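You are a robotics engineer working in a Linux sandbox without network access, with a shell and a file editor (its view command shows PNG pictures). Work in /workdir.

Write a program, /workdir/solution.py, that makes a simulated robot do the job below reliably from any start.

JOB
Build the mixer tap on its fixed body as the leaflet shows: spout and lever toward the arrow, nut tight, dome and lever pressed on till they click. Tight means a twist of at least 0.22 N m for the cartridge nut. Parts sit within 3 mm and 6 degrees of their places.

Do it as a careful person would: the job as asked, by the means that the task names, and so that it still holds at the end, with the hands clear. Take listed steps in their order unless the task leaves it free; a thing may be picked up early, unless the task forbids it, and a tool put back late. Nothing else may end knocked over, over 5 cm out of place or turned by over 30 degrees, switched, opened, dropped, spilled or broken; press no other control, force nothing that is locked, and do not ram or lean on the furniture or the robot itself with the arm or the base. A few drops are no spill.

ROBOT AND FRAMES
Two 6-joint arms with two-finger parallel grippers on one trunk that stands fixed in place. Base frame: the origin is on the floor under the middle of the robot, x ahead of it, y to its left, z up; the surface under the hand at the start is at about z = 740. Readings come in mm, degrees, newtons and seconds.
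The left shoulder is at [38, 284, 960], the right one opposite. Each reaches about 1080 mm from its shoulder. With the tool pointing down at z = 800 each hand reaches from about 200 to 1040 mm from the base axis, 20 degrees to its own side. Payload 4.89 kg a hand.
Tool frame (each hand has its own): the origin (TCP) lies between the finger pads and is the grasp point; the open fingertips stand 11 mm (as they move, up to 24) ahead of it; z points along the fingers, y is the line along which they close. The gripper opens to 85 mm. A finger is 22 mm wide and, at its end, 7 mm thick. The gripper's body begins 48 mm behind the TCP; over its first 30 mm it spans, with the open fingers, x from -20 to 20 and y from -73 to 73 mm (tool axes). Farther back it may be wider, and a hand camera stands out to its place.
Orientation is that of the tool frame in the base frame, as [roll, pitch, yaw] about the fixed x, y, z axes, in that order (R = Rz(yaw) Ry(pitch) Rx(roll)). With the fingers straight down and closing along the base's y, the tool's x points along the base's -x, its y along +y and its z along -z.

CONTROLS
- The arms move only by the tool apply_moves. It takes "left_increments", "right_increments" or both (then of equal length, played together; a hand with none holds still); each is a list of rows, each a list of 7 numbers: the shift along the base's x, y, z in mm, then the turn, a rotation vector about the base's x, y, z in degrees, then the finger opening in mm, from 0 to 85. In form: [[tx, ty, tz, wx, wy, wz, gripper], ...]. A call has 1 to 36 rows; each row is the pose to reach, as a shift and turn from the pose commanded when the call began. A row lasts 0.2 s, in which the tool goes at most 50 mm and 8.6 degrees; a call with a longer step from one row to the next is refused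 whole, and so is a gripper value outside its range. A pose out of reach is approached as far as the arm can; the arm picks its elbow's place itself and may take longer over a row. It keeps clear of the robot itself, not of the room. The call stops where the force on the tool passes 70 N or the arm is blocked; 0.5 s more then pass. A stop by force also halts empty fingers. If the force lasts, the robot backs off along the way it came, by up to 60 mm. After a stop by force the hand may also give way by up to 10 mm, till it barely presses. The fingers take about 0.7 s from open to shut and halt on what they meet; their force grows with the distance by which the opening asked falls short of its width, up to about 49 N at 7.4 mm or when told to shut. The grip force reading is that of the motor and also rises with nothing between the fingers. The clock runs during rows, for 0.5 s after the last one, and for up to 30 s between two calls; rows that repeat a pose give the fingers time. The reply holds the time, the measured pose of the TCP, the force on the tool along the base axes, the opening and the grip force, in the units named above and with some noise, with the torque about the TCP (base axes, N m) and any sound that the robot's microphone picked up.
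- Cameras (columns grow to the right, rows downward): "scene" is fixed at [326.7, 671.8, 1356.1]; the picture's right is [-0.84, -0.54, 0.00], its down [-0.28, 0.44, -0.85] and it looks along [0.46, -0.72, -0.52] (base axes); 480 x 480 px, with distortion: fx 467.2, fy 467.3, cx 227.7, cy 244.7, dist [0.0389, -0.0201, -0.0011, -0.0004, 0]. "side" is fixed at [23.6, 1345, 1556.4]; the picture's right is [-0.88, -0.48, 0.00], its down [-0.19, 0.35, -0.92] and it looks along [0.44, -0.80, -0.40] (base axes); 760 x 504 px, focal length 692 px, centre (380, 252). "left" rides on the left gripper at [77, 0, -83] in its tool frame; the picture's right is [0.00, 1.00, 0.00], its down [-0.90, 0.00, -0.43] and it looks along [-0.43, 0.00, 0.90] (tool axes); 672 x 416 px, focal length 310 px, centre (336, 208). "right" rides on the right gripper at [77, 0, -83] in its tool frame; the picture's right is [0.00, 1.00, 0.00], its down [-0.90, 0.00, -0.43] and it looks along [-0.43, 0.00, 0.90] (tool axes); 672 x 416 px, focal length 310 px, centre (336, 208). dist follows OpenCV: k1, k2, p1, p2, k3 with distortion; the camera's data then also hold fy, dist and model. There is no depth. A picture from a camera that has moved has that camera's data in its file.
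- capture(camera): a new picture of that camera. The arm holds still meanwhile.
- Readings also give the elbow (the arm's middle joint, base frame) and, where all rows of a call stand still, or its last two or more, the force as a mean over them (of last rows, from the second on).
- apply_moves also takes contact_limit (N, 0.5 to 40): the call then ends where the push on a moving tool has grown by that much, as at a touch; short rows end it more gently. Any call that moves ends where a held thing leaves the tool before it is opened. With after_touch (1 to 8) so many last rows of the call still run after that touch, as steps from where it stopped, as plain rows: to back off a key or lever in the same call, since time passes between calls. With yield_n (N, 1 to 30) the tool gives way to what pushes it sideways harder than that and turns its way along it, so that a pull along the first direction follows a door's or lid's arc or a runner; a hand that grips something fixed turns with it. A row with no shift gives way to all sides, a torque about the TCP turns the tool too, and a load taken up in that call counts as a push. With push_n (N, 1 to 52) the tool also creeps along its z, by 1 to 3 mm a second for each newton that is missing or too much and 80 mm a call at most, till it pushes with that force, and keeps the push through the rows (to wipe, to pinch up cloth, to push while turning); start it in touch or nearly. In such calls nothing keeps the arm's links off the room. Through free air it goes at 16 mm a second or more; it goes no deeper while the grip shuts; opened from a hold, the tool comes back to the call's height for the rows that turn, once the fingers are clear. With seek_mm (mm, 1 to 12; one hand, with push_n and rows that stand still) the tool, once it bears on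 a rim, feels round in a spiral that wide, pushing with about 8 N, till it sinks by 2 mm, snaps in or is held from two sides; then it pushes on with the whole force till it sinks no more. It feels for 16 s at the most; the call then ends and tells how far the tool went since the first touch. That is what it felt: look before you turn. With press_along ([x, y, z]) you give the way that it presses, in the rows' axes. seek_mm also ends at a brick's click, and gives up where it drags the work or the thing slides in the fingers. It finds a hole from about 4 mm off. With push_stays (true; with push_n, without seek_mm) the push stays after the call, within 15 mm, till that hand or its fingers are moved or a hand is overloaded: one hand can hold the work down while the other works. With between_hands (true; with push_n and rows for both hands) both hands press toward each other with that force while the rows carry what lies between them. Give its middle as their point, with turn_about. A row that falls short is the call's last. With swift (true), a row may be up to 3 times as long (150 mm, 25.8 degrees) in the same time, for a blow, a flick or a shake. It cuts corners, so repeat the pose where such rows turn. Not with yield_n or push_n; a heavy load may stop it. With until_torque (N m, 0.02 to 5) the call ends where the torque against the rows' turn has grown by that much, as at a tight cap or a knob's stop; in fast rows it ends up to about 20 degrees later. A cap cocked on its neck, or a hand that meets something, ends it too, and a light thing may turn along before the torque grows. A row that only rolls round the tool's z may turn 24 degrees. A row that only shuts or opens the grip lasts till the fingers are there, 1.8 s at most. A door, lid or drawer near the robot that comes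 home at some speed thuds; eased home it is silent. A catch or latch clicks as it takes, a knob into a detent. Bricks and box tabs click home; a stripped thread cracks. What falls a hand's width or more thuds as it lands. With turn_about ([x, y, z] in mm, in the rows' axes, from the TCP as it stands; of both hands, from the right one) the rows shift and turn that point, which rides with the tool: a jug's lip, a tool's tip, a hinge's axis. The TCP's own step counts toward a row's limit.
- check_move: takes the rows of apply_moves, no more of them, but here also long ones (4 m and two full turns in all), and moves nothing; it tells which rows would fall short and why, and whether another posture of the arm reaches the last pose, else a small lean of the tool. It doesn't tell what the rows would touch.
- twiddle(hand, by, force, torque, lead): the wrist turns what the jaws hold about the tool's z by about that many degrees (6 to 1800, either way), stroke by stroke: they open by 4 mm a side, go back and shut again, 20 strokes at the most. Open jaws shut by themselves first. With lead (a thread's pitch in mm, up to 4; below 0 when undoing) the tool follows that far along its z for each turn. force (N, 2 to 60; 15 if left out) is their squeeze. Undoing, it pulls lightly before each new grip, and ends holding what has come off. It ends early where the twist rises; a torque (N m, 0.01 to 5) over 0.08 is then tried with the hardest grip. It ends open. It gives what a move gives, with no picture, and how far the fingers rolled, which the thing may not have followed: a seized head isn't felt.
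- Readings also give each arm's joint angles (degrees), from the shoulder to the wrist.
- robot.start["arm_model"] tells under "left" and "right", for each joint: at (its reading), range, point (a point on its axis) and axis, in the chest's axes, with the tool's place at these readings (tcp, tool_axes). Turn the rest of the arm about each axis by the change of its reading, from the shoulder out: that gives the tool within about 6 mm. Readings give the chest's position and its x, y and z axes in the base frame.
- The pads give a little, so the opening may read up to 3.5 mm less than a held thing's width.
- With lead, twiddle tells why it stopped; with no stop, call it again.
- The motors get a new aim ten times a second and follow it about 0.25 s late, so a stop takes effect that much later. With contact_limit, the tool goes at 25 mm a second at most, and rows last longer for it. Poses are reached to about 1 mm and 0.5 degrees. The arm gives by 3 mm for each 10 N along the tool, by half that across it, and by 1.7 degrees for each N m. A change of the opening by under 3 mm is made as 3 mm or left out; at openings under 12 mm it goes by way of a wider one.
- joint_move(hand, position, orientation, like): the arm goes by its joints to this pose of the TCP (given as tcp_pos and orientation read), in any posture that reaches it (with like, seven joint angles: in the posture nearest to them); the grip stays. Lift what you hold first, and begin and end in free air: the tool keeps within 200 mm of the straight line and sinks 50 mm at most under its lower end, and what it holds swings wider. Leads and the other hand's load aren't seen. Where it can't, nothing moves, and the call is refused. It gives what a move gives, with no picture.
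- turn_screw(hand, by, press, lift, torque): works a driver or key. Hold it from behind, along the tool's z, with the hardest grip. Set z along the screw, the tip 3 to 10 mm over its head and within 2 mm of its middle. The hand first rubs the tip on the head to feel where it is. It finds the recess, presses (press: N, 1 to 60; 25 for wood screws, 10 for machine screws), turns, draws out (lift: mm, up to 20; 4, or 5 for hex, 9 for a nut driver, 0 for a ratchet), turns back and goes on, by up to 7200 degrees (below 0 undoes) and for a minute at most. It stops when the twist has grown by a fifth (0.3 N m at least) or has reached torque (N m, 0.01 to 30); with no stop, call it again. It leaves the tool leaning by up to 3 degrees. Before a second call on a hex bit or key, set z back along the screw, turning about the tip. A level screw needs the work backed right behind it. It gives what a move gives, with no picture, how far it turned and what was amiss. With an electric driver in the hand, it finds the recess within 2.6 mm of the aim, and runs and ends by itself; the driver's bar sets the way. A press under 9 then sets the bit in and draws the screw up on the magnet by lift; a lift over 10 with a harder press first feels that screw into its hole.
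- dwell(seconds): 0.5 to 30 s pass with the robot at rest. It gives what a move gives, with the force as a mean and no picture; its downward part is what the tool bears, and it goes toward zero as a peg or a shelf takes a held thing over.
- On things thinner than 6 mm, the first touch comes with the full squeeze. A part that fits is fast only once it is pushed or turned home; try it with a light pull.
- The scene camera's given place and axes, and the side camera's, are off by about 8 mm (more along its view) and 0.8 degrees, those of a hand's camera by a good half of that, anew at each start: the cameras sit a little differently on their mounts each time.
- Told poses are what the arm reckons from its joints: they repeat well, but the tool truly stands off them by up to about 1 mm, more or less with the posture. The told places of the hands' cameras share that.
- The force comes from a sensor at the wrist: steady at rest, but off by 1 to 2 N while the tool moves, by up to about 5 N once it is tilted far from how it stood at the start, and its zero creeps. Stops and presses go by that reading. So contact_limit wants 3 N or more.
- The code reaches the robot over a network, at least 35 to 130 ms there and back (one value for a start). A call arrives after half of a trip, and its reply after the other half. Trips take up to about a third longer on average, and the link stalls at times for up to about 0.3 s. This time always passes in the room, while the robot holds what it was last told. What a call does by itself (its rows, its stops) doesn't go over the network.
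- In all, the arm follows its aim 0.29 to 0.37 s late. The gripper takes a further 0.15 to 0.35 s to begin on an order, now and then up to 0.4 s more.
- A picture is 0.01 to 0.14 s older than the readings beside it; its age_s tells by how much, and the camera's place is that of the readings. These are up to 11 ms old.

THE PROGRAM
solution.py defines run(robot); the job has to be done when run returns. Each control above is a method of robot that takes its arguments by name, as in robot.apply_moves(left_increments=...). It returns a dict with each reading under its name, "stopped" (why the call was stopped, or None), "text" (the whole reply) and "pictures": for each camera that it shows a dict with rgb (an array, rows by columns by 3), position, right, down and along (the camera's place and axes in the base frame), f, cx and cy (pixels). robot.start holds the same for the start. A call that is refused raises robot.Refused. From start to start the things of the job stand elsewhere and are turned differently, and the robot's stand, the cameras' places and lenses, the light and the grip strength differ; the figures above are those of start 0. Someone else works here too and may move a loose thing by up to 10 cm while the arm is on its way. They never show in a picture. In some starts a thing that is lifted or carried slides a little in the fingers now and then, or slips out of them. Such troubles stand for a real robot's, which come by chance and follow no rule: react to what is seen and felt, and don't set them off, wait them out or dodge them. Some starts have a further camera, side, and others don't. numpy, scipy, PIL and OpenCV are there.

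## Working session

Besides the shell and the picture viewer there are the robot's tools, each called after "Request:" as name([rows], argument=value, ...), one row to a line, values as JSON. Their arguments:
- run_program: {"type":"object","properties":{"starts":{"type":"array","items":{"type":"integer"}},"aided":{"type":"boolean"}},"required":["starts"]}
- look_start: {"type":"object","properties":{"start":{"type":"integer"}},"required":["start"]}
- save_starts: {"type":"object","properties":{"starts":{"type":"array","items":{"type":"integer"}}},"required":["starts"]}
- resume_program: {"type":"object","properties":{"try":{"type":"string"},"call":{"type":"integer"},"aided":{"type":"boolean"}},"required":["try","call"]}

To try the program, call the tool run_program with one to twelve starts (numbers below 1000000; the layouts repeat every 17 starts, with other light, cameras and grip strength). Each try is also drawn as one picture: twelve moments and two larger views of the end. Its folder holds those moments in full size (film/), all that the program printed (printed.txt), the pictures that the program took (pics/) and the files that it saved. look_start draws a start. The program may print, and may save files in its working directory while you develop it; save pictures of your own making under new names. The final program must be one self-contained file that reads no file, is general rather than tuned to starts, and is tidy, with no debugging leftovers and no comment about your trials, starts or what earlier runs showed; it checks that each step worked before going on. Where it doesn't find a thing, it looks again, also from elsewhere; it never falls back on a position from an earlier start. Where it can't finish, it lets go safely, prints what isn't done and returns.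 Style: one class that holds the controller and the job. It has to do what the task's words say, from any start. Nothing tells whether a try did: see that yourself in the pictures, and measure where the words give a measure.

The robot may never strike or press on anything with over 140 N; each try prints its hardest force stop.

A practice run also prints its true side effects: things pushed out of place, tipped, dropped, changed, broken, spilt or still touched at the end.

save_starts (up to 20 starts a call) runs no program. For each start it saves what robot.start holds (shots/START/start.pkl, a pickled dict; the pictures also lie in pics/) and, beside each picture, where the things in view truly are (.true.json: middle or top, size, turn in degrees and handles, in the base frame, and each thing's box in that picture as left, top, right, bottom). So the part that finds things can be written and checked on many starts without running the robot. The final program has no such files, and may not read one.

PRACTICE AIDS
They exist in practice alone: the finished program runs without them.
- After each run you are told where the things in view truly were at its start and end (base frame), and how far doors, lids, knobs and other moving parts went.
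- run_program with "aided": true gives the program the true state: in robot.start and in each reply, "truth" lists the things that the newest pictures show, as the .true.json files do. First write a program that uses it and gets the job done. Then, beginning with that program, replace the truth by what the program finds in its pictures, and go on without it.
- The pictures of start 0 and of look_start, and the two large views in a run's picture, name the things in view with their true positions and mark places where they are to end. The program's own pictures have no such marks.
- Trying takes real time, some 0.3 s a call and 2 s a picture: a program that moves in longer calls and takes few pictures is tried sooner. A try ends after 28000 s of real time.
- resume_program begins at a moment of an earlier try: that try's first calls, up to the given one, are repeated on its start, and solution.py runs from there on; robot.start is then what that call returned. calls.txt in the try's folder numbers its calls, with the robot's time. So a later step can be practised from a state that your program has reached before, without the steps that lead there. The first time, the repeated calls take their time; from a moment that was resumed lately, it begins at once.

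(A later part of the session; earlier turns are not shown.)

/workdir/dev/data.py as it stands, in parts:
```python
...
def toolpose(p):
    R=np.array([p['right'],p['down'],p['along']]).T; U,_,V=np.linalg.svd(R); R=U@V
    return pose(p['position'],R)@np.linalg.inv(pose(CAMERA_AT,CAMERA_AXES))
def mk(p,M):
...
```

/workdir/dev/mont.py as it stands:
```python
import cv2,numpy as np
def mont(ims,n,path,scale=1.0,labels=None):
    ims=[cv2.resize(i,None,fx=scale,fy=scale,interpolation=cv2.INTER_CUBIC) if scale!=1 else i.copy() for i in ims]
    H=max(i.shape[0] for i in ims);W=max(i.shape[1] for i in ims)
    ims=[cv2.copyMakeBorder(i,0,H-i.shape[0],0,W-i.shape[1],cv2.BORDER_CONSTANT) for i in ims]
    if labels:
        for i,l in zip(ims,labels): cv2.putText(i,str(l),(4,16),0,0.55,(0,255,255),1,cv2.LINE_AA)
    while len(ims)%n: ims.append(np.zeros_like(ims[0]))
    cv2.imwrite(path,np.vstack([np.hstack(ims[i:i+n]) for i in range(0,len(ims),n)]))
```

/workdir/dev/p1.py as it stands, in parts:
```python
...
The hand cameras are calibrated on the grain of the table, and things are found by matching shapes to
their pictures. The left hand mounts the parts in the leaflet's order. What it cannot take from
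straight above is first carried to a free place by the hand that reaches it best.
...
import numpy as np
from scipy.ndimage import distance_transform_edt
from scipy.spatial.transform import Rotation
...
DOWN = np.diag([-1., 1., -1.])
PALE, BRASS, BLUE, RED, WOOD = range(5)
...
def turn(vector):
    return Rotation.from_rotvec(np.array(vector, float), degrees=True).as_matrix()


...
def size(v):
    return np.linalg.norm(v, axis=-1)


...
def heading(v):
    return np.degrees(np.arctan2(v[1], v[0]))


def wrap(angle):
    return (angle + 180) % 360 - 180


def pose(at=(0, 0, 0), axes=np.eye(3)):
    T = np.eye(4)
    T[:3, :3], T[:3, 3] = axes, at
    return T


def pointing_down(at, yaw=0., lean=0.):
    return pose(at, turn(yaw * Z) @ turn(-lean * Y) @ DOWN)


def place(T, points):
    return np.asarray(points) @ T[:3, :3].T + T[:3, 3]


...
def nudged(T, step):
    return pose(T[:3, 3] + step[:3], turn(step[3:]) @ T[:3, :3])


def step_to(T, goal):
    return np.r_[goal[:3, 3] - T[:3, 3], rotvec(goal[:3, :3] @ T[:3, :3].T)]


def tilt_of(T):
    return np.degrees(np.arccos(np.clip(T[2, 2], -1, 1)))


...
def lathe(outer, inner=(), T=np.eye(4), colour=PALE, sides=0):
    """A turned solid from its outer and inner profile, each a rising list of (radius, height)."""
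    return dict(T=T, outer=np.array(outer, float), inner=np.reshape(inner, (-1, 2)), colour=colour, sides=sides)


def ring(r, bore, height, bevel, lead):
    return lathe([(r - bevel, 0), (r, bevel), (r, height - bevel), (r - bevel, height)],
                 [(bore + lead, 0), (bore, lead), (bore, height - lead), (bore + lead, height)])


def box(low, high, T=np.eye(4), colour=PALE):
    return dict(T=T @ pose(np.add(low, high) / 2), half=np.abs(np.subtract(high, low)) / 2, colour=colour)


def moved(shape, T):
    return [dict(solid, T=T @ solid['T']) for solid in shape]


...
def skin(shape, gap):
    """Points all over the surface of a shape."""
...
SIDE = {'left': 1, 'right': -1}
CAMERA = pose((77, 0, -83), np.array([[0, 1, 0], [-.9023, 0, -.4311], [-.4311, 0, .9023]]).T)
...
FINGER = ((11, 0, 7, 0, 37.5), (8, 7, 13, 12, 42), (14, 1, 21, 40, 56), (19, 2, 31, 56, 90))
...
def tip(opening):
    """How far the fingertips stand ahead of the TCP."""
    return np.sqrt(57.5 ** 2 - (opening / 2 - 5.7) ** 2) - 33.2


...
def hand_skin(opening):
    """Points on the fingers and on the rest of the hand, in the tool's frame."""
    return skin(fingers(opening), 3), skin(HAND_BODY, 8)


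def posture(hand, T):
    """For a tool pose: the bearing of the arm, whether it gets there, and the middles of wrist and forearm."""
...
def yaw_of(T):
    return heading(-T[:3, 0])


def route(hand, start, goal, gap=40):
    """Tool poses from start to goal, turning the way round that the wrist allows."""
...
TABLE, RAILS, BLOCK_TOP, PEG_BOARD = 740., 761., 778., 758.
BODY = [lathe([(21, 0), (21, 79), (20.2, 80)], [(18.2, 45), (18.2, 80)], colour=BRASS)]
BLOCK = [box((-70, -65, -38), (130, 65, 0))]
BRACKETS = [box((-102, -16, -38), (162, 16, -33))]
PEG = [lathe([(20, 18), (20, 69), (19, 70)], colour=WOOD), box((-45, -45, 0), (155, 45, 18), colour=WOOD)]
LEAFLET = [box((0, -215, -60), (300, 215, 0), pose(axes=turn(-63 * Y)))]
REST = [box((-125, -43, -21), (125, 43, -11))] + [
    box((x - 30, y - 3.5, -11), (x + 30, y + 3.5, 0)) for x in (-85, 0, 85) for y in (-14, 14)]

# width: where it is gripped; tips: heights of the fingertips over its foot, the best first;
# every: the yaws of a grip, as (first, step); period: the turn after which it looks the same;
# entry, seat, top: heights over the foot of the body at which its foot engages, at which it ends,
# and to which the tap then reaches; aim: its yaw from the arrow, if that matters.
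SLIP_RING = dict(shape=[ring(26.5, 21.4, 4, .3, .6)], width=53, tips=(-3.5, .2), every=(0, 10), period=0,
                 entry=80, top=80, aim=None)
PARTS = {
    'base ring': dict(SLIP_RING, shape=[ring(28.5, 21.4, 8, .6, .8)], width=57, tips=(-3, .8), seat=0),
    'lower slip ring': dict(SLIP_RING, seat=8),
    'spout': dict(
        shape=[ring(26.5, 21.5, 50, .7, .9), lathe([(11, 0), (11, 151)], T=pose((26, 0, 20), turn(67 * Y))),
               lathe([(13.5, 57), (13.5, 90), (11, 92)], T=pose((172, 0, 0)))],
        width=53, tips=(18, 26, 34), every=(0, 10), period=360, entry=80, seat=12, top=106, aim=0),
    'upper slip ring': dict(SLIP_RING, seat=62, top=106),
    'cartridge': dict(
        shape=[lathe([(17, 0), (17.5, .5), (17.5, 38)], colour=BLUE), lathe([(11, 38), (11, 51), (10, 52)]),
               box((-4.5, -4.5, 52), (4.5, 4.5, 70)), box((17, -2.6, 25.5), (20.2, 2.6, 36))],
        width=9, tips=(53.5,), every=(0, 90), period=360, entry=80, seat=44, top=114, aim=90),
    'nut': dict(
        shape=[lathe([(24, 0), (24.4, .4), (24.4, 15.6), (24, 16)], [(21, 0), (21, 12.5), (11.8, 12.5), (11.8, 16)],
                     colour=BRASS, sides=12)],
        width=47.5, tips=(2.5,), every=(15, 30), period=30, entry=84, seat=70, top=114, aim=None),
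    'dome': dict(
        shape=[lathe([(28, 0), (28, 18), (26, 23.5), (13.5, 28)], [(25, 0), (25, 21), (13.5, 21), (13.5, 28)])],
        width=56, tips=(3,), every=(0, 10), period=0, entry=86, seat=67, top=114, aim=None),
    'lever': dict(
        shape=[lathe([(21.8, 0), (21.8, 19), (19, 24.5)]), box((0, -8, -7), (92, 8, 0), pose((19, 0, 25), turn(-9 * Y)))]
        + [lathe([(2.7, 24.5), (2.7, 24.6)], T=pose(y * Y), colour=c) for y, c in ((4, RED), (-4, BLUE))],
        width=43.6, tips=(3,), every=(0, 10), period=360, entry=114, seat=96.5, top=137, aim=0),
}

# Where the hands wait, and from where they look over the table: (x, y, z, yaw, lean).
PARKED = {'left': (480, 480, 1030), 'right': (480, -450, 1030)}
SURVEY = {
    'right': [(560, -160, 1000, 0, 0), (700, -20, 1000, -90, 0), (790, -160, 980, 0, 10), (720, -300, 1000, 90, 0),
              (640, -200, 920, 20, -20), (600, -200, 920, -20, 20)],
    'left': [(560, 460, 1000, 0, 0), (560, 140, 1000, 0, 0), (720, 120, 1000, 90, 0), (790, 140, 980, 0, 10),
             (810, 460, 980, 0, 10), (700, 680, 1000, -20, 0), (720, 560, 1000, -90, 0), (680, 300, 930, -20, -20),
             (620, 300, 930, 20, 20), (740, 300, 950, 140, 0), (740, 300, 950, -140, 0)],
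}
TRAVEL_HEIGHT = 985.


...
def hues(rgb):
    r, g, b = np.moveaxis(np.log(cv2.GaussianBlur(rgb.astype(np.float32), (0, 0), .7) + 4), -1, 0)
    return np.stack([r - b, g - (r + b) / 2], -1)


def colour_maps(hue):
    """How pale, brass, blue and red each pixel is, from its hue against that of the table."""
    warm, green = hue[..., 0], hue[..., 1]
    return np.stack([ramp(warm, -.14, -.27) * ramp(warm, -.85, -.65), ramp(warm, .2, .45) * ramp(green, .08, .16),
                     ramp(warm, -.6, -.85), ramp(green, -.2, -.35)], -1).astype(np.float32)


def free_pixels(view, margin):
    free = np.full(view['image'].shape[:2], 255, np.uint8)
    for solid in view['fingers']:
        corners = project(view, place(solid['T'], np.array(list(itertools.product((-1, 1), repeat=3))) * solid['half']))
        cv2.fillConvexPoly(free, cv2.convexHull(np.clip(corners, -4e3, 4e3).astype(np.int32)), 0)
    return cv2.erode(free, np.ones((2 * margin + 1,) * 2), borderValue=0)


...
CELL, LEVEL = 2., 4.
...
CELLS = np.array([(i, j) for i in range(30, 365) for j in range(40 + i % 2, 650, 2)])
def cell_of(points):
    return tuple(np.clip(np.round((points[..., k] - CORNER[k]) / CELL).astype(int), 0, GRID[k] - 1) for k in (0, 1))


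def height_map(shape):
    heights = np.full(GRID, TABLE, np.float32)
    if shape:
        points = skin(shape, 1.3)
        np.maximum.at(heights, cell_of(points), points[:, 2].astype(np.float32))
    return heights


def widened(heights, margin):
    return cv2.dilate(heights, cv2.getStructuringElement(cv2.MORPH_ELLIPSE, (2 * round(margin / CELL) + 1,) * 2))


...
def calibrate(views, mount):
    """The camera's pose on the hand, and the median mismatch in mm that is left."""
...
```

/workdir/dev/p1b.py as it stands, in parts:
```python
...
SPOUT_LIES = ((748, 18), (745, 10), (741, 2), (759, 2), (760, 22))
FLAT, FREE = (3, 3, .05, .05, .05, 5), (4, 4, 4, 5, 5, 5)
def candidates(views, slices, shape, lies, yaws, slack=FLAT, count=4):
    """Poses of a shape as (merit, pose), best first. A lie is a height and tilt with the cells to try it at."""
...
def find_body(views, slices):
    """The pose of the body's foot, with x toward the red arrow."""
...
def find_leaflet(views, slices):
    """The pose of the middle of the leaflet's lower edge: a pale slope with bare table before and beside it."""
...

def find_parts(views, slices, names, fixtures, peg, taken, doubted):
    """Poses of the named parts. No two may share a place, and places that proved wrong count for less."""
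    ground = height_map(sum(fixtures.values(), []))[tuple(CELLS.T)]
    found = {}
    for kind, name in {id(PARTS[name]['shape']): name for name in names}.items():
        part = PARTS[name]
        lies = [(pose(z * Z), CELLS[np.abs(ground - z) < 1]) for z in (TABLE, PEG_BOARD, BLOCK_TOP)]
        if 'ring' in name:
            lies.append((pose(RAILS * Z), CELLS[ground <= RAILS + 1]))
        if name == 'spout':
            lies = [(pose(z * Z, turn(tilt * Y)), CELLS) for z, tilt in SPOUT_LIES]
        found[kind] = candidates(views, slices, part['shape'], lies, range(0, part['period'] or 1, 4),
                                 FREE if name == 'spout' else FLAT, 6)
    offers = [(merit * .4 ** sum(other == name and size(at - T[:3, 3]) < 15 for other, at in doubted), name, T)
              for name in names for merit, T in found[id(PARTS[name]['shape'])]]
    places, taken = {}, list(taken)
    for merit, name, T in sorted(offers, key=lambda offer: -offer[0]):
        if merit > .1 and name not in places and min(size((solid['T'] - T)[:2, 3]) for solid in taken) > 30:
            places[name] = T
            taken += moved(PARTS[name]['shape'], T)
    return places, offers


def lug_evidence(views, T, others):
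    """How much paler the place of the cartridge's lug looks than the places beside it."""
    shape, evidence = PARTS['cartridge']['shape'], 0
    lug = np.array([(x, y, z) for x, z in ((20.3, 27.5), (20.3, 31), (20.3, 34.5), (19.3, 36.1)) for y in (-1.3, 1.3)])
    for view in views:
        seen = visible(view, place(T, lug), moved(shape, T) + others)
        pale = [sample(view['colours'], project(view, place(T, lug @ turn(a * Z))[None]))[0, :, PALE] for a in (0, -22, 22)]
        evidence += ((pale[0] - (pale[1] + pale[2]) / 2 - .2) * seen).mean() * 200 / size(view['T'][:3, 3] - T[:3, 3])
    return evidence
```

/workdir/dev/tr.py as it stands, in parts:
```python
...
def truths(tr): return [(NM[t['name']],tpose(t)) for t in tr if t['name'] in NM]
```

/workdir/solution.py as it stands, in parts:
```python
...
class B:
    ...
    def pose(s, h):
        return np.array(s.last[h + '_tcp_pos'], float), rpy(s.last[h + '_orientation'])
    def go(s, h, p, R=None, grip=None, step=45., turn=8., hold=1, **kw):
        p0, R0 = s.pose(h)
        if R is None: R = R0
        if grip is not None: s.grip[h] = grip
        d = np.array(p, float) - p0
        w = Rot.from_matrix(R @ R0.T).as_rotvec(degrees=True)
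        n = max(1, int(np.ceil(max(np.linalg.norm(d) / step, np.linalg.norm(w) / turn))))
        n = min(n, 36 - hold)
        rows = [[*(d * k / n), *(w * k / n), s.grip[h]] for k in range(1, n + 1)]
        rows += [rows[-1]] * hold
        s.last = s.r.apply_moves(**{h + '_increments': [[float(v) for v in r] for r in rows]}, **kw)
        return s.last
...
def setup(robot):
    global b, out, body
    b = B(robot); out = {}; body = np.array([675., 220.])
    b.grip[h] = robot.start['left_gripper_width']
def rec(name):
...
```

```bash
cd /workdir/dev; df -h /workdir | tail -1; ls ../runs/013_start35/pics | head -5; python - <<'EOF'
s=open('p1.py').read()
a=s.index("# width: where it is gripped"); b=s.index("# Where the hands wait")
s=s[:a]+'''# width: where it is gripped; tips: heights of the fingertips over its foot, the best first;
# yaws: those of a grip; period: the turn after which it looks the same; seat: the height of its foot over
# that of the body; proud: how far above this it first bears; aim: its yaw from the arrow, if that matters.
SLIP_RING = dict(shape=[ring(26.5, 21.4, 4, .3, .6)], width=53, tips=(-3, .3), yaws=range(0, 360, 10), period=0,
                 proud=0, aim=None)
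ENDWISE = [end + yaw for end in (0, 180) for yaw in range(-30, 31, 10)]
PARTS = {
    'base ring': dict(SLIP_RING, shape=[ring(28.5, 21.4, 8, .6, .8)], width=57, tips=(-3, .8), seat=0),
    'lower slip ring': dict(SLIP_RING, seat=8),
    'spout': dict(
        shape=[ring(26.5, 21.5, 50, .7, .9), lathe([(11, 0), (11, 151)], T=pose((26, 0, 20), turn(67 * Y))),
               lathe([(13.5, 57), (13.5, 90), (11, 92)], T=pose((172, 0, 0)))],
        width=53, tips=(18, 26, 34), yaws=ENDWISE, period=360, seat=12, proud=0, aim=0),
    'upper slip ring': dict(SLIP_RING, seat=62),
    'cartridge': dict(
        shape=[lathe([(17, 0), (17.5, .5), (17.5, 38)], colour=BLUE), lathe([(11, 38), (11, 51), (10, 52)]),
               box((-4.5, -4.5, 52), (4.5, 4.5, 70)), box((17, -2.6, 25.5), (20.2, 2.6, 36))],
        width=9, tips=(53.5,), yaws=range(0, 360, 90), period=360, seat=44, proud=19, aim=90),
    'nut': dict(
        shape=[lathe([(24, 0), (24.4, .4), (24.4, 15.6), (24, 16)], [(21, 0), (21, 12.5), (11.8, 12.5), (11.8, 16)],
                     colour=BRASS, sides=12)],
        width=47.5, tips=(2.5,), yaws=range(15, 360, 30), period=30, seat=70, proud=6, aim=None),
    'dome': dict(
        shape=[lathe([(28, 0), (28, 18), (26, 23.5), (13.5, 28)], [(25, 0), (25, 21), (13.5, 21), (13.5, 28)])],
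        width=56, tips=(3,), yaws=range(0, 360, 10), period=0, seat=67, proud=1, aim=None),
    'lever': dict(
        shape=[lathe([(21.8, 0), (21.8, 19), (19, 24.5)]), box((0, -8, -7), (92, 8, 0), pose((19, 0, 25), turn(-9 * Y)))]
        + [lathe([(2.7, 24.5), (2.7, 24.6)], T=pose(y * Y), colour=c) for y, c in ((4, RED), (-4, BLUE))],
        width=43.6, tips=(3,), yaws=ENDWISE, period=360, seat=96.5, proud=1, aim=0),
}
NUT_TORQUE, NUT_LEAD = .35, 1.5

'''+s[b:]
s=s.replace("TRAVEL_HEIGHT = 985.\n","")
s=s.replace("from scipy.ndimage","from numpy.linalg import inv\nfrom scipy.ndimage")
s=s.replace('''def step_to(''','''def raised(T, height):
    return pose(height * Z) @ T


def step_to(''')
open('p1.py','w').write(s)
s=open('p1b.py').read()
s=s.replace("def find_parts(views, slices, names, fixtures, peg, taken, doubted):","def find_parts(views, slices, names, fixtures, taken, doubted):").replace("height_map(sum(fixtures.values(), []))","height_map(fixtures)").replace("return places, offers","return places")
s+='''

def best_fit(views, shape, T, steps, slack, others):
    """The best of the fits that begin at a pose and these steps away from it."""
    fits = [fit(views, shape, nudged(T, np.array(step, float)), slack, others=others) for step in steps]
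    return max(fits, key=lambda entry: entry[1])


def grip_pose(part, yaw, lean, tips):
    """The tool's pose in a part's frame. Leaning, it takes the part near the lower corner of the fingertips."""
    T = pointing_down((0, 0, 0), yaw, lean)
    along = np.clip(lean / 2, -6, 6)
    height = tips + (11 - abs(along)) * abs(T[2, 0])
    return pose(height * Z - place(T, (along, 0, tip(part['width']))), T[:3, :3])


def gap_under(points, heights):
    return (points[:, 2] - heights[cell_of(points)]).min()
'''
open('p1b.py','w').write(s)
EOF
cat > p2.py <<'EOF'


class TapBuilder:
    """The robot's controls, what is known of the table, and the steps of the job."""

    def __init__(self, robot):
        self.robot, self.state = robot, robot.start
        self.opening, self.skew = dict.fromkeys(SIDE, 85.), dict.fromkeys(SIDE, np.zeros(6))
        self.mount, self.wood = {}, dict.fromkeys(SIDE, 0.)
        self.body, self.fixtures, self.loose, self.built = None, {}, {}, {}
        self.holder = self.held = self.in_hand = None
        self.doubted, self.troubles, self.clicked = [], 0, False

    # Controls

    def call(self, control, **arguments):
        """Runs a control and tells whether it ran to its end."""
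        self.state = getattr(self.robot, control)(**arguments)
        self.clicked |= any(word in str(self.state.get('heard')) for word in ('snap', 'click'))
        if self.holder and self.width(self.holder) < PARTS[self.held]['width'] - 3.5:
            name, self.holder, self.held = self.held, None, None
            raise RuntimeError(f'the {name} left the fingers')
        return not self.state['stopped']

    def rows(self, hand, steps, **options):
        rows = [[*map(float, step), float(self.opening[hand])] for step in steps]
        return self.call('apply_moves', **{hand + '_increments': rows}, **options)

    def tool(self, hand):
        axes = Rotation.from_euler('xyz', self.state[hand + '_orientation'], degrees=True).as_matrix()
        return nudged(pose(self.state[hand + '_tcp_pos'], axes), self.skew[hand])

    def width(self, hand):
        return self.state[hand + '_gripper_width']

    def force(self, hand):
        self.rows(hand, np.zeros((3, 6)))
        return np.array(self.state[hand + '_force'])

    def grip(self, hand, opening):
        if abs(opening - self.opening[hand]) > 1:
            self.opening[hand] = np.clip(opening, 0, 85)
            self.rows(hand, np.zeros((3, 6)))

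    def release(self):
        hand, name, self.holder, self.held = self.holder, self.held, None, None
        self.grip(hand, PARTS[name]['width'] + 16)

    def shift(self, hand, step, pace=10., **options):
        """A short straight move, by a shift or a shift and turn, at so many mm a row."""
        step = np.r_[step, 0, 0, 0][:6]
        count = int(min(max(size(step[:3]) / pace, size(step[3:]) / 5), 34)) + 1
        return self.rows(hand, [step * min(k / count, 1) for k in range(1, count + 2)], **options)

    def push(self, force, rows=10):
        """Pushes along the left tool's z, and tells how far it sank."""
        before = self.tool('left')[2, 3]
        self.rows('left', np.zeros((rows, 6)), push_n=force)
        return before - self.tool('left')[2, 3]

    def look(self, hand):
        picture = self.robot.capture(camera=hand)['pictures'][hand]
        U, _, V = np.linalg.svd(np.array([picture[axis] for axis in ('right', 'down', 'along')]).T)
        tool = pose(picture['position'], U @ V) @ inv(CAMERA)
        self.skew[hand] = self.skew[hand] + step_to(self.tool(hand), tool)
        view = dict(tool=tool, f=picture['f'], centre=np.array([picture['cx'], picture['cy']]) - .5,
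                    image=np.sqrt(picture['rgb'].astype(np.float32) / 255 + .02), hues=hues(picture['rgb']),
                    fingers=moved(fingers(self.width(hand)), tool))
        return self.developed(hand, view)

    def developed(self, hand, view, margin=5):
        view = dict(view, T=view['tool'] @ self.mount.get(hand, CAMERA), colours=colour_maps(view['hues'] - self.wood[hand]))
        return dict(view, free=free_pixels(view, margin))

    # Moving about

    def scene(self, without=None):
        """Everything that stands on the table."""
        parts = [moved(PARTS[name]['shape'], T) for name, T in {**self.loose, **self.built}.items()
                 if name not in (without, self.held)]
        return sum([*self.fixtures.values(), *parts], [])

    def travel(self, hand, goal):
        """Goes to a tool pose, or as far above it as keeps the hand and its load clear of the scene."""
        points = np.vstack(hand_skin(round(self.width(hand))))
        if self.holder == hand:
            points = np.vstack([points, place(self.in_hand, skin(PARTS[self.held]['shape'], 3))])
        heights = np.maximum(widened(height_map(self.scene()), 14), 780 if self.holder else 815)
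        wide = widened(heights, 40)
        path = route(hand, self.tool(hand), goal, 25)
        need = np.array([T[2, 3] + max(0, 12 - gap_under(place(T, points), heights),
                                       60 - gap_under(posture(hand, T)[2], wide)) for T in path])
        apart = np.abs(np.arange(len(path)) - np.arange(len(path))[:, None])
        levels = (need - 20 * np.maximum(apart - 1, 0)).max(1)
        levels = np.minimum(levels, np.where(apart[-1] < 2, need.max(), np.inf))
        lift = levels[0] - path[0][2, 3]
        if lift > 3 and not self.shift(hand, lift * Z):
            raise RuntimeError(f'the {hand} hand was stopped as it rose')
        start, path = self.tool(hand), [raised(T, z - T[2, 3]) for T, z in zip(path, levels)][1:]
        path += [raised(path[-1], z - levels[-1]) for z in np.linspace(levels[-1], need[-1], 3)]
        while path:
            stretch, path = path[:20], path[20:]
            if not self.rows(hand, [step_to(start, T) for T in stretch]):
                raise RuntimeError(f'the {hand} hand was stopped on its way')
            start = stretch[-1]

    def park(self, hand):
        if size(self.tool(hand)[:3, 3] - PARKED[hand]) > 20:
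            self.travel(hand, pointing_down(PARKED[hand]))

    def use(self, hand, opening):
        """Gets the other hand out of the way, and opens this one in free air."""
        self.park('left' if hand == 'right' else 'right')
        if abs(opening - self.opening[hand]) > 1:
            self.travel(hand, self.tool(hand))
            self.grip(hand, opening)

    def clear_poses(self, name, T, options):
        """Of options (cost, hand, tool pose), the cheapest that is in reach and leaves the hand most room."""
        width, around = PARTS[name]['width'], height_map(self.scene(name))
        own = widened(height_map(moved(PARTS[name]['shape'], T)), 4) if T is not None else TABLE
        maps = {margin: widened(around, margin) for margin in (2, 6, 10, 50)}
        (open_fingers, body), shut_fingers = hand_skin(round(width) + 20), hand_skin(round(width))[0]
        ranked = [(cost + extra, margin, hand, tool) for cost, hand, tool in options
                  for margin, extra in ((10, 0), (6, 15), (2, 60))]
        for _, margin, hand, tool in sorted(ranked, key=lambda option: option[0]):
            _, reached, arm = posture(hand, tool)
            if not (reached and posture(hand, raised(tool, 90))[1] and gap_under(arm, maps[50]) > 58):
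                continue
            heights = np.maximum(maps[margin], own)
            if (gap_under(place(tool, open_fingers), heights) > -.5 and gap_under(place(tool, body), heights) > 8
                    and gap_under(place(tool, shut_fingers), maps[2]) > (-.5 if T is not None else -9)):
                return hand, tool
        raise RuntimeError(f'no hand has room at the {name}')

    # Looking

    def survey(self, hand, offset):
        """Views of the table from all round. The first good set also calibrates the camera."""
        self.use(hand, 85)
        views = []
        for x, y, z, yaw, lean in SURVEY[hand]:
            self.travel(hand, pointing_down(offset + (x, y, z), yaw, lean))
            views.append(self.look(hand))
        if hand not in self.mount:
            mount, mismatch = calibrate([self.developed(hand, view, 24) for view in views], CAMERA)
            if mismatch > 1:
                raise RuntimeError(f'the {hand} camera could not be calibrated')
            self.mount[hand] = mount
            self.wood[hand] = np.median([view['hues'][10:240:4, 100:570:4] for view in views], (0, 1, 2))
        return [self.developed(hand, view) for view in views]

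    def map_table(self):
        """Finds the fixtures and the parts that are still loose, each time from somewhat other places."""
        offset = turn(140 * self.troubles * Z) @ X * 25 * (self.troubles > 0)
        views = self.survey('right', offset) + self.survey('left', offset)
        slices = functools.cache(functools.partial(level_slice, views))
        if self.body is None:
            self.body = find_body(views, slices)
        peg = candidates(views, slices, PEG, [(pose(TABLE * Z), CELLS)], range(0, 360, 5))[0][1]
        self.fixtures.update(block=moved(BLOCK + BRACKETS, self.body), body=moved(BODY, self.body), peg=moved(PEG, peg),
                             leaflet=moved(LEAFLET, find_leaflet(views, slices)))
        self.loose = {}
        self.loose = find_parts(views, slices, [name for name in PARTS if name not in self.built],
                                sum([self.fixtures[key] for key in ('block', 'body', 'peg', 'leaflet')], []),
                                self.fixtures['body'], self.doubted)
        rings = np.array([T[:3, 3] for name, T in self.loose.items() if 'ring' in name and abs(T[2, 3] - RAILS) < 1.5])
        if len(rings) == 3:
            along = np.linalg.svd(rings - rings.mean(0))[2][0]
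            self.fixtures['rest'] = moved(REST, pose(rings.mean(0), turn(heading(along) * Z)))

    def track(self, name, views):
        """Measures a loose part again from close by."""
        shape, T, others = PARTS[name]['shape'], self.loose[name], self.scene(name)
        steps = [(0, 0, 0, 0, 0, yaw) for yaw in {'cartridge': (0, 22, 45, 67), 'nut': (0, 15)}.get(name, [0])]
        T, quality = best_fit(views, shape, T, steps, FREE if name == 'spout' else FLAT, others)
        if quality < .3 or colour_share(views[-1:], moved(shape, T), others) < .25:
            self.doubted.append((name, T[:3, 3]))
            raise RuntimeError(f'the {name} is not where it was seen')
        self.loose[name] = T

    def find_lug(self):
        """Looks at the cartridge from three sides, to tell which side of its stem has the lug."""
        at, views = self.loose['cartridge'][:3, 3], []
        for yaw in (-120, 0, 120):
            self.travel('left', pointing_down(at + 105 * Z, posture('left', pointing_down(at))[0] + yaw))
            views.append(self.look('left'))
        self.track('cartridge', views)
        poses = [self.loose['cartridge'] @ pose(axes=turn(yaw * Z)) for yaw in (0, 90, 180, 270)]
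        self.loose['cartridge'] = max(poses, key=lambda T: lug_evidence(views, T, self.scene('cartridge')))

    def measure_hold(self, view):
        """Measures how the part lies in the fingers, and tells whether the view showed it."""
        to_tool = inv(view['tool'])
        view = dict(view, T=to_tool @ view['T'], tool=np.eye(4), fingers=moved(view['fingers'], to_tool))
        shape, others, slack = PARTS[self.held]['shape'], moved(self.scene(), to_tool), (2, 1, .3, .05, 3, 3)
        T, quality = fit([view], shape, self.in_hand, slack, others=others)
        if quality < .45:
            steps = [(x, 0, z, 0, tilt, 0) for x, z, tilt in itertools.product((-4, 0, 4), (-4, 0, 4), (-12, 0, 12))]
            T, quality = best_fit([view], shape, self.in_hand, steps, slack, others)
        if quality > .3:
            self.in_hand = T
        return quality > .3

    def measure_tap(self, views):
        """Measures where the tap's axis stands as the left hand sees it."""
        inner = [name for name in self.built if name in ('cartridge', 'nut', 'dome')]
        shape = BODY + sum([moved(PARTS[name]['shape'], inv(self.body) @ self.built[name]) for name in inner], [])
        others = sum([moved(PARTS[name]['shape'], T) for name, T in self.built.items() if name not in inner], [])
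        T = self.body
        for view in views:
            load = moved(PARTS[self.held]['shape'], view['tool'] @ self.in_hand) if self.held else []
            view['fingers'] = view['fingers'][:2 * len(FINGER)] + load
        T, quality = fit(views, shape, T, (3, 3, .02, .01, .01, .01), (4, 2.5, 1.5, 1.5), others)
        if quality > .25 and size(T[:3, 3] - self.body[:3, 3]) < 4:
            self.built = {name: T @ inv(self.body) @ seat for name, seat in self.built.items()}
            self.body = T

    def view_of_tap(self):
        self.use('left', 85)
        self.travel('left', pointing_down(self.body[:3, 3] + (-45, 0, 130)))
        view = self.look('left')
        self.measure_tap([view])
        return view

    # Taking and putting down

    def seat(self, name, in_hand=None):
        """The pose of a part on the tap. A round part is turned so that the hand stands at ease."""
        part = PARTS[name]
        if part['aim'] is not None:
            return self.body @ pose(part['seat'] * Z, turn(part['aim'] * Z))
        return pose(self.body[:3, 3] + part['seat'] * Z, turn(-yaw_of(inv(in_hand)) * Z))

    def plan_grip(self, name):
        """The hand and tool pose to take a part with, and whether it can be mounted from that grip."""
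        part, T, options, direct = PARTS[name], self.loose[name], [], []
        leans = (0, 8, -8, 16, -16, 24, -24, 32, -32)
        for hand, yaw, lean, tips in itertools.product(SIDE, part['yaws'], leans, part['tips']):
            grip = grip_pose(part, yaw, lean, tips)
            cost = abs(lean) + 20 * part['tips'].index(tips) + abs(wrap(yaw_of(T @ grip) - 50 * self.troubles)) / 40
            if part['yaws'] is ENDWISE:
                cost += abs(wrap(2 * yaw)) / 8 + 3 * ((abs(wrap(yaw)) < 90) == (name == 'lever'))
            if hand == 'left' and lean == 0 and posture(hand, self.seat(name, inv(grip)) @ grip)[1]:
                options.append((cost, hand, T @ grip))
                direct.append(options[-1][2])
            else:
                options.append((cost + 70, hand, T @ grip))
        hand, tool = self.clear_poses(name, T, options)
        return hand, tool, any(tool is option for option in direct)

    def take(self, name):
        """Grips a part, and tells whether it can be mounted from this grip."""
        part, views = PARTS[name], []
        hand, tool, direct = self.plan_grip(name)
        if name == 'cartridge' and direct:
            self.use('left', part['width'] + 20)
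            self.find_lug()
            hand, tool, direct = self.plan_grip(name)
        self.use(hand, part['width'] + 20)
        self.travel(hand, tool)
        if name == 'cartridge' and not direct or name == 'nut':
            self.track(name, [self.look(hand)])
            hand, tool, still_direct = self.plan_grip(name)
            direct = still_direct and (direct or name == 'nut')
            self.use(hand, part['width'] + 20)
            self.travel(hand, tool)
        grip = inv(self.loose[name]) @ tool
        for height in (None, 0):
            views.append(self.look(hand))
            self.follow_up(name, views)
            step = step_to(self.tool(hand), self.loose[name] @ grip)
            if height is None:
                self.shift(hand, step * (1, 1, 0, 1, 1, 1))
                step = step * (0, 0, 1, 0, 0, 0)
            if (size(step[:3]) > .8 or size(step[3:]) > 1) and not self.shift(hand, step, 5, contact_limit=6):
                if size(step_to(self.tool(hand), self.loose[name] @ grip)[:3]) > 3:
                    raise RuntimeError(f'the hand met something on its way down to the {name}')
        self.grip(hand, part['width'] - (6 if 'ring' in name else 10))
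        if abs(self.width(hand) - part['width']) > 2:
            self.doubted.append((name, self.loose[name][:3, 3]))
            self.grip(hand, part['width'] + 20)
            raise RuntimeError(f'the fingers did not shut on the {name}')
        self.holder, self.held, self.in_hand = hand, name, inv(grip)
        return direct

    def follow_up(self, name, views):
        shape, T, others = PARTS[name]['shape'], self.loose[name], self.scene(name)
        T, quality = fit(views[-1:], shape, T, (2, 2, .3, .3, .3, 2) if name == 'spout' else FLAT, (9, 6, 4, 2.5, 1.5), others)
        if quality < .3 or colour_share(views[-1:], moved(shape, T), others) < .25:
            self.doubted.append((name, T[:3, 3]))
            raise RuntimeError(f'the {name} is not where it was seen')
        self.loose[name] = T

    def put_down(self):
        """Sets the held part on a free place of the table, in easy reach of the left hand."""
        hand, name = self.holder, self.held
        self.travel(hand, self.tool(hand))
        self.measure_hold(self.look(hand))
        now, shape = self.tool(hand) @ self.in_hand, PARTS[name]['shape']
        lie = pose(SPOUT_LIES[0][0] * Z, turn(SPOUT_LIES[0][1] * Y)) if name == 'spout' else pose(TABLE * Z)
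        room, points = distance_transform_edt(height_map(self.scene()) <= TABLE) * CELL, skin(shape, 12)
        options = []
        for x, y, yaw in itertools.product(range(460, 721, 20), range(-180, 421, 20), range(-90, 91, 30)):
            T = pose((x, y, 0), turn((heading(now[:3, 0]) + yaw) * Z)) @ lie
            free = room[cell_of(place(T, points))].min()
            if free > 25 and np.hypot(x - 60, y - 420) < 860 and place(T, points)[:, 0].min() > 420:
                options.append((size(T[:3, 3] - now[:3, 3]) / 20 + abs(yaw) / 10 - min(free, 75), hand, T @ inv(self.in_hand)))
        tool = self.clear_poses(name, None, options)[1]
        self.travel(hand, tool)
        step = step_to(self.tool(hand), tool)
        if self.shift(hand, step + np.r_[8 * Z, 0, 0, 0], 5, contact_limit=5):
            self.shift(hand, -12 * Z, 1.5, contact_limit=4)
        self.loose[name] = tool @ self.in_hand
        self.release()

    # Mounting

    def present(self, name, miss):
        """Holds the part over the tap, in line with it."""
        goal = raised(self.seat(name, self.in_hand), 94 - PARTS[name]['seat']) @ inv(self.in_hand)
        self.travel('left', goal @ pose((-40, 40, 0)))
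        views = []
        for _ in range(2):
            views.append(self.look('left'))
            if not self.measure_hold(views[-1]):
                raise RuntimeError(f'the {name} does not lie right in the fingers')
            self.measure_tap(views)
            goal = pose(miss) @ raised(self.seat(name, self.in_hand), 94 - PARTS[name]['seat']) @ inv(self.in_hand)
            if len(views) == 1:
                self.travel('left', goal)
        self.shift('left', step_to(self.tool('left'), goal) * (1, 1, 0, 1, 1, 1))

    def height_left(self, name):
        """How far the held part has yet to go down till it bears, or till the hand can follow no farther."""
        part, tool = PARTS[name], self.tool('left')
        seat = self.body[2, 3] + part['seat']
        return min((tool @ self.in_hand)[2, 3] - seat - part['proud'],
                   tool[2, 3] - tip(part['width']) - seat - 1.5, tool[2, 3] - self.body[2, 3] - 42)

    def lower(self, name):
        """Lowers the part gently, giving way to what guides it, and tells whether it got there."""
        unloaded = self.force('left')
        for _ in range(6):
            if self.height_left(name) < 1 or self.shift('left', -self.height_left(name) * Z, 4, contact_limit=5):
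                break
            self.shift('left', -min(2.5, max(self.height_left(name), 0)) * Z, 1)
            force = self.force('left') - unloaded
            if size(force[:2]) > 2.5:
                self.shift('left', .15 * force * (1, 1, 0))
            elif force[2] > 11:
                break
        seen = self.measure_hold(self.look('left'))
        T = self.tool('left') @ self.in_hand
        return seen and self.height_left(name) < 3 and size(T[:2, 3] - self.body[:2, 3]) < 3 and tilt_of(T) < 7

    def set_on(self, name):
        for miss in (0 * X, 0 * X, X, -X, Y, -Y):
            self.present(name, miss)
            if self.lower(name):
                return
        raise RuntimeError(f'the {name} does not go on')

    def push_home(self):
        """Pushes the cartridge in till more force takes it no deeper."""
        force = 16
        for _ in range(14):
            if self.push(force) < .5:
                if force > 50 or force > 25 and self.height_left('cartridge') < 2 - PARTS['cartridge']['proud']:
                    break
                force = min(force + 9, 52)
        self.shift('left', .3 * max(self.force('left')[2], 0) * Z)

    def tighten(self):
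        """Screws the nut down till the twist reaches the torque."""
        for _ in range(4):
            self.call('twiddle', hand='left', by=900, force=20, torque=NUT_TORQUE, lead=NUT_LEAD)
            self.opening['left'] = self.width('left')
            if 'torque' in str(self.state['stopped']):
                return
        raise RuntimeError('the nut does not come tight')

    def press_on(self, name):
        """Presses the dome or the lever down with the fingertips till it clicks."""
        opening, top = (30, 28) if name == 'dome' else (14, 24.5)
        self.use('left', opening)
        goal = raised(pose(self.built[name][:3, 3], self.tool('left')[:3, :3]), top + tip(opening) + 8)
        goal = pointing_down(goal[:3, 3], yaw_of(goal))
        self.travel('left', goal)
        if self.shift('left', step_to(self.tool('left'), goal), 4, contact_limit=5):
            self.shift('left', -12 * Z, 1.5, contact_limit=4)
        for force in (15, 24, 33, 42, 52, 52):
            if self.clicked:
                return
            self.push(force, 8)
        if not self.clicked:
            raise RuntimeError(f'the {name} does not click')

    def offset_on_tap(self, name):
        """How far a part stands above its seat and is turned from it, as a picture shows."""
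        view, seat = self.view_of_tap(), self.built[name]
        steps = [(0, 0, z, 0, 0, 0) for z in (0, 5)]
        T, quality = best_fit([view], PARTS[name]['shape'], seat, steps, (.1, .1, 9, .1, .1, 9), self.scene(name))
        return (T[2, 3] - seat[2, 3], wrap(heading(T[:3, 0]) - heading(seat[:3, 0]))) if quality > .25 else (np.inf, 0)

    def mount_part(self, name):
        for _ in range(3):
            if name not in self.loose:
                raise RuntimeError(f'the {name} was not found')
            if self.take(name):
                break
            self.put_down()
        else:
            raise RuntimeError(f'the left hand cannot take the {name}')
        self.clicked = False
        self.set_on(name)
        if name == 'cartridge':
            self.push_home()
        self.built[name] = self.seat(name, self.in_hand)
        del self.loose[name]
        if name == 'nut':
            self.push(6, 4)
            self.holder = self.held = None
            self.tighten()
        else:
            self.release()
        if name in ('dome', 'lever'):
            self.press_on(name)
        self.offset_on_tap(name)

    def build(self):
        mapped = False
        for name in PARTS:
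            for _ in range(4):
                try:
                    if not mapped:
                        self.map_table()
                    mapped = True
                    self.mount_part(name)
                    break
                except RuntimeError as trouble:
                    print(f'Trying again: {trouble}.')
                    self.troubles, mapped = self.troubles + 1, False
                    if self.holder:
                        self.put_down()
                    if name in self.built:
                        break
            else:
                print('Not done:', name)
                break
        for hand in SIDE:
            self.park(hand)


def run(robot):
    TapBuilder(robot).build()
EOF
cat > p3.py <<'EOF'


# ---- development only ----
import pickle, time, sys
np.set_printoptions(suppress=True, linewidth=220, precision=2)
LOG = []; CUR = {'n': 0, 'b': None}
def P(T): return f"({T[0,3]:.1f},{T[1,3]:.1f},{T[2,3]:.1f}|t{tilt_of(T) if T[2,2]>0 else 180-tilt_of(T):.1f} y{heading(T[:3,0]):.1f})"
_fit = fit
def fit(views, shape, T, slack, reaches=(6, 4, 2.5, 1.5, 1.5), others=()):
    R, q = _fit(views, shape, T, slack, reaches, others)
    who = sys._getframe(1).f_code.co_name
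    if who == '<listcomp>': who = sys._getframe(3).f_code.co_name
    if who not in ('candidates', 'find_body'):
        LOG.append(dict(who=who, views=[{k: v[k] for k in ('T', 'tool', 'f', 'centre', 'fingers', 'n', 'wood')} for v in views], shape=shape, T0=T, T=R, q=q, slack=slack, others=others, held=CUR['b'].held))
        CUR['fits'] = CUR.get('fits', []) + [(q, who, [v['n'] for v in views], step_to(T, R), R)]
    return R, q
def flush():
    F = CUR.pop('fits', [])
    if F:
        q, who, n, d, R = max(F, key=lambda f: f[0]); print(f'   {who} x{len(F)} pic{n} q{q:.2f} d{d} -> {P(R)}')
_cs = colour_share
def colour_share(*a):
    c = _cs(*a); flush(); print(f'   colour {c:.2f}'); return c
_le = lug_evidence
def lug_evidence(*a):
    c = _le(*a); print(f'   lug {c:.2f}'); return c
class Dev(TapBuilder):
    def look(self, hand):
        v = super().look(hand); CUR['n'] += 1; v['n'] = CUR['n']; return v
    def developed(self, hand, view, margin=5):
        return dict(super().developed(hand, view, margin), wood=self.wood[hand])
    def call(self, control, **a):
        hand = a.get('hand') or ('left' if 'left_increments' in a else 'right')
        try: return super().call(control, **a)
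        finally:
            CUR['calls'] = CUR.get('calls', 0) + 1
            s = self.state; opt = {k: v for k, v in a.items() if not k.endswith('increments')}
            if s['stopped'] or s.get('heard') or 'push_n' in opt or control != 'apply_moves':
                print(f"   [{CUR['calls'] + CUR['n']}] {hand} {opt} {s[hand+'_tcp_pos']} F{s[hand+'_force']} w{self.width(hand)} {s.get('heard') or ''} {s.get('fingers rolled','')} {(s['stopped'] or '')[:75]}")
    def force(self, hand):
        f = super().force(hand); print('   force', f, 'z', self.state[hand + '_tcp_pos'][2]); return f
def traced(name):
    f = getattr(TapBuilder, name)
    def g(self, *a):
        if name in ('take', 'put_down', 'present', 'map_table', 'press_on'): print(f"{name} {a[:1]} [{CUR.get('calls', 0) + CUR['n']}] t={self.state['time_s']:.0f} cpu={time.process_time():.0f}")
        try: r = f(self, *a)
        finally: flush()
        if name == 'plan_grip': print(f'   plan {r[0]} {P(r[1])} direct={r[2]}')
        if name == 'lower': print(f'   lower {r} left {self.height_left(a[0]):.1f} at {P(self.tool("left") @ self.in_hand)}')
        if name == 'take': print(f'   shut w{self.width(self.holder)}')
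        if name == 'put_down': print('   down', P(self.tool('left')), P(self.tool('right')))
        if name == 'offset_on_tap': print(f'   ON TAP {a[0]} {np.array(r)}')
        if name == 'map_table': print('   body', P(self.body), *[f'{k}{P(T)}' for k, T in self.loose.items()])
        return r
    setattr(Dev, name, g)
for _n in ('take', 'put_down', 'present', 'map_table', 'press_on', 'plan_grip', 'lower', 'offset_on_tap', 'measure_hold', 'measure_tap', 'track'): traced(_n)
def run(robot):
    CUR['b'] = b = Dev(robot)
    try: b.build()
    finally:
        print(f"END t={b.state['time_s']:.0f} cpu={time.process_time():.0f} pics={CUR['n']} troubles={b.troubles}")
        pickle.dump(dict(log=LOG, mount=b.mount, wood=b.wood), open('log.pkl', 'wb'))
EOF
cat > mk.sh <<'EOF'
cd /workdir/dev; if [ "$1" = final ]; then cat p1.py p1b.py p2.py > ../solution.py; else cat p1.py p1b.py p2.py p3.py > ../solution.py; fi; python -m py_compile ../solution.py && wc -l ../solution.py
EOF
sh mk.sh; python -m pyflakes ../solution.py 2>&1 | head
```

```text
/dev/vda        252G  2.2G   79G   3% /
171_left.json
171_left.png
173_left.json
173_left.png
175_left.json
1166 ../solution.py
python3.13: No module named pyflakes
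```

```bash
cd /workdir/dev; cat > t_plan.py <<'EOF'
import sys,time,pickle,glob
exec(open('p1.py').read()+open('p1b.py').read()+open('p2.py').read())
import data,tr
B=pickle.load(open('body.pkl','rb'))
class R: start=pickle.load(open('../shots/0/start.pkl','rb'))
for s in range(17):
    P=pickle.load(open(glob.glob(f'/workdir/runs/00[78]_start{34+s}/views.pkl')[0],'rb')); truth={}
    for p in P.values():
        for t in p['truth']: truth[t['name'],tuple(t['centre'])]=t
    truth=list(truth.values()); b=TapBuilder(R); b.body=pose((*B[s][:2],778),turn(90*Z))
    def tp(n,back,z,dy=90):
        t=[t for t in truth if n in t['name']][0]; Q=turn(Z*(t['yaw']+dy)); return pose((*(np.array(t['centre'])[:2]-back*Q[:2,0]),z),Q)
    b.fixtures=dict(block=moved(BLOCK+BRACKETS,b.body),body=moved(BODY,b.body),peg=moved(PEG,tp('peg',55,740)),leaflet=moved(LEAFLET,tp('leaflet',96.5,740)),rest=moved(REST,tp('rest',0,761,0)))
    for n,T in tr.truths(truth):
        if n=='slip ring': n='lower slip ring' if 'lower slip ring' not in b.loose else 'upper slip ring'
        b.loose[n]=T
    o=[]; t0=time.time()
    for n in PARTS:
        try:
            h,tool,d=b.plan_grip(n); g=inv(b.loose[n])@tool
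            o.append(f"{n[:3]} {'D' if d else h[0]} y{yaw_of(g):.0f} l{180-tilt_of(g):.0f} z{g[2,3]:.0f};")
        except RuntimeError as e: o.append(f'{n[:3]} FAIL;')
        b.built[n]=b.seat(n,DOWN and None if False else inv(pointing_down((0,0,0)))); del b.loose[n]
    print(s,*o,f'{time.time()-t0:.0f}s',flush=True)
EOF
python t_plan.py
```

```text
0 bas D y20 l0 z17; low r y20 l0 z17; spo D y-0 l0 z38; upp r y10 l0 z17; car D y-90 l0 z78; nut r y-165 l8 z25; dom l y90 l16 z25; lev D y180 l0 z25; 2s
1 bas D y160 l0 z17; low D y160 l0 z17; spo D y-0 l0 z38; upp D y160 l0 z17; car D y90 l0 z78; nut D y165 l0 z24; dom D y-20 l0 z23; lev D y180 l0 z25; 1s
2 bas D y20 l0 z17; low D y20 l0 z17; spo D y0 l0 z38; upp D y20 l0 z17; car r y180 l8 z79; nut D y-105 l0 z24; dom D y0 l0 z23; lev D y180 l0 z25; 1s
3 bas D y20 l0 z17; low D y20 l0 z17; spo D y30 l0 z38; upp D y10 l0 z17; car r y180 l0 z78; nut D y135 l0 z24; dom r y70 l8 z24; lev D y180 l0 z25; 1s
4 bas D y160 l0 z17; low D y160 l0 z17; spo D y-0 l0 z38; upp D y170 l0 z17; car l y180 l16 z80; nut D y-75 l0 z24; dom D y140 l0 z23; lev D y180 l0 z25; 1s
5 bas D y20 l0 z17; low r y20 l0 z17; spo D y-0 l0 z38; upp r y20 l0 z17; car l y180 l8 z79; nut r y-105 l0 z24; dom l y-40 l8 z24; lev D y180 l0 z25; 1s
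6 bas D y20 l0 z17; low D y10 l0 z17; spo D y180 l0 z38; upp r y20 l0 z17; car r y90 l0 z78; nut r y-165 l0 z24; dom r y-120 l0 z23; lev l y180 l8 z26; 1s
7 bas D y20 l0 z17; low D y20 l0 z17; spo D y0 l0 z38; upp r y20 l0 z17; car D y-90 l0 z78; nut D y-15 l0 z24; dom r y40 l0 z23; lev D y180 l0 z25; 2s
8 bas D y20 l0 z17; low D y10 l0 z17; spo D y-20 l0 z38; upp D y10 l0 z17; car l y90 l8 z79; nut r y15 l0 z24; dom r y70 l0 z23; lev D y180 l0 z25; 1s
9 bas D y20 l0 z17; low D y20 l0 z17; spo D y0 l0 z38; upp D y20 l0 z17; car FAIL; nut r y45 l0 z24; dom D y50 l0 z23; lev D y150 l0 z25; 2s
10 bas D y160 l0 z17; low D y160 l0 z17; spo D y0 l0 z38; upp D y160 l0 z17; car D y180 l0 z78; nut D y-75 l0 z24; dom r y-60 l0 z23; lev D y180 l0 z25; 1s
11 bas D y20 l0 z17; low D y10 l0 z17; spo D y-170 l0 z38; upp r y10 l0 z17; car D y90 l0 z78; nut D y-165 l0 z24; dom r y180 l0 z23; lev D y180 l0 z25; 1s
12 bas D y20 l0 z17; low D y20 l0 z17; spo D y0 l0 z38; upp D y20 l0 z17; car r y180 l0 z78; nut D y-105 l0 z24; dom D y-50 l0 z23; lev D y180 l0 z25; 1s
13 bas D y20 l0 z17; low D y20 l0 z17; spo D y0 l0 z38; upp D y20 l0 z17; car D y-90 l0 z78; nut D y165 l0 z24; dom r y-90 l0 z23; lev D y160 l0 z25; 1s
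14 bas D y20 l0 z17; low D y20 l0 z17; spo D y-0 l0 z38; upp r y20 l0 z17; car l y0 l16 z80; nut l y165 l8 z25; dom r y10 l0 z23; lev l y-170 l24 z28; 1s
15 bas D y160 l0 z17; low D y170 l0 z17; spo D y-0 l0 z38; upp D y170 l0 z17; car l y90 l8 z79; nut r y-75 l0 z24; dom r y50 l24 z26; lev D y180 l0 z25; 2s
16 bas D y20 l0 z17; low D y20 l0 z17; spo D y0 l0 z38; upp D y20 l0 z17; car D y-90 l0 z78; nut D y-135 l0 z24; dom r y20 l0 z23; lev D y180 l0 z25; 1s
```

```bash
cd /workdir/dev; python - <<'EOF'
s=open('p2.py').read()
s=s.replace("gap_under(place(tool, shut_fingers), maps[2])","gap_under(place(tool, shut_fingers), maps[max(margin - 4, 2)])")
open('p2.py','w').write(s)
EOF
sh mk.sh
```

```text
1166 ../solution.py
```

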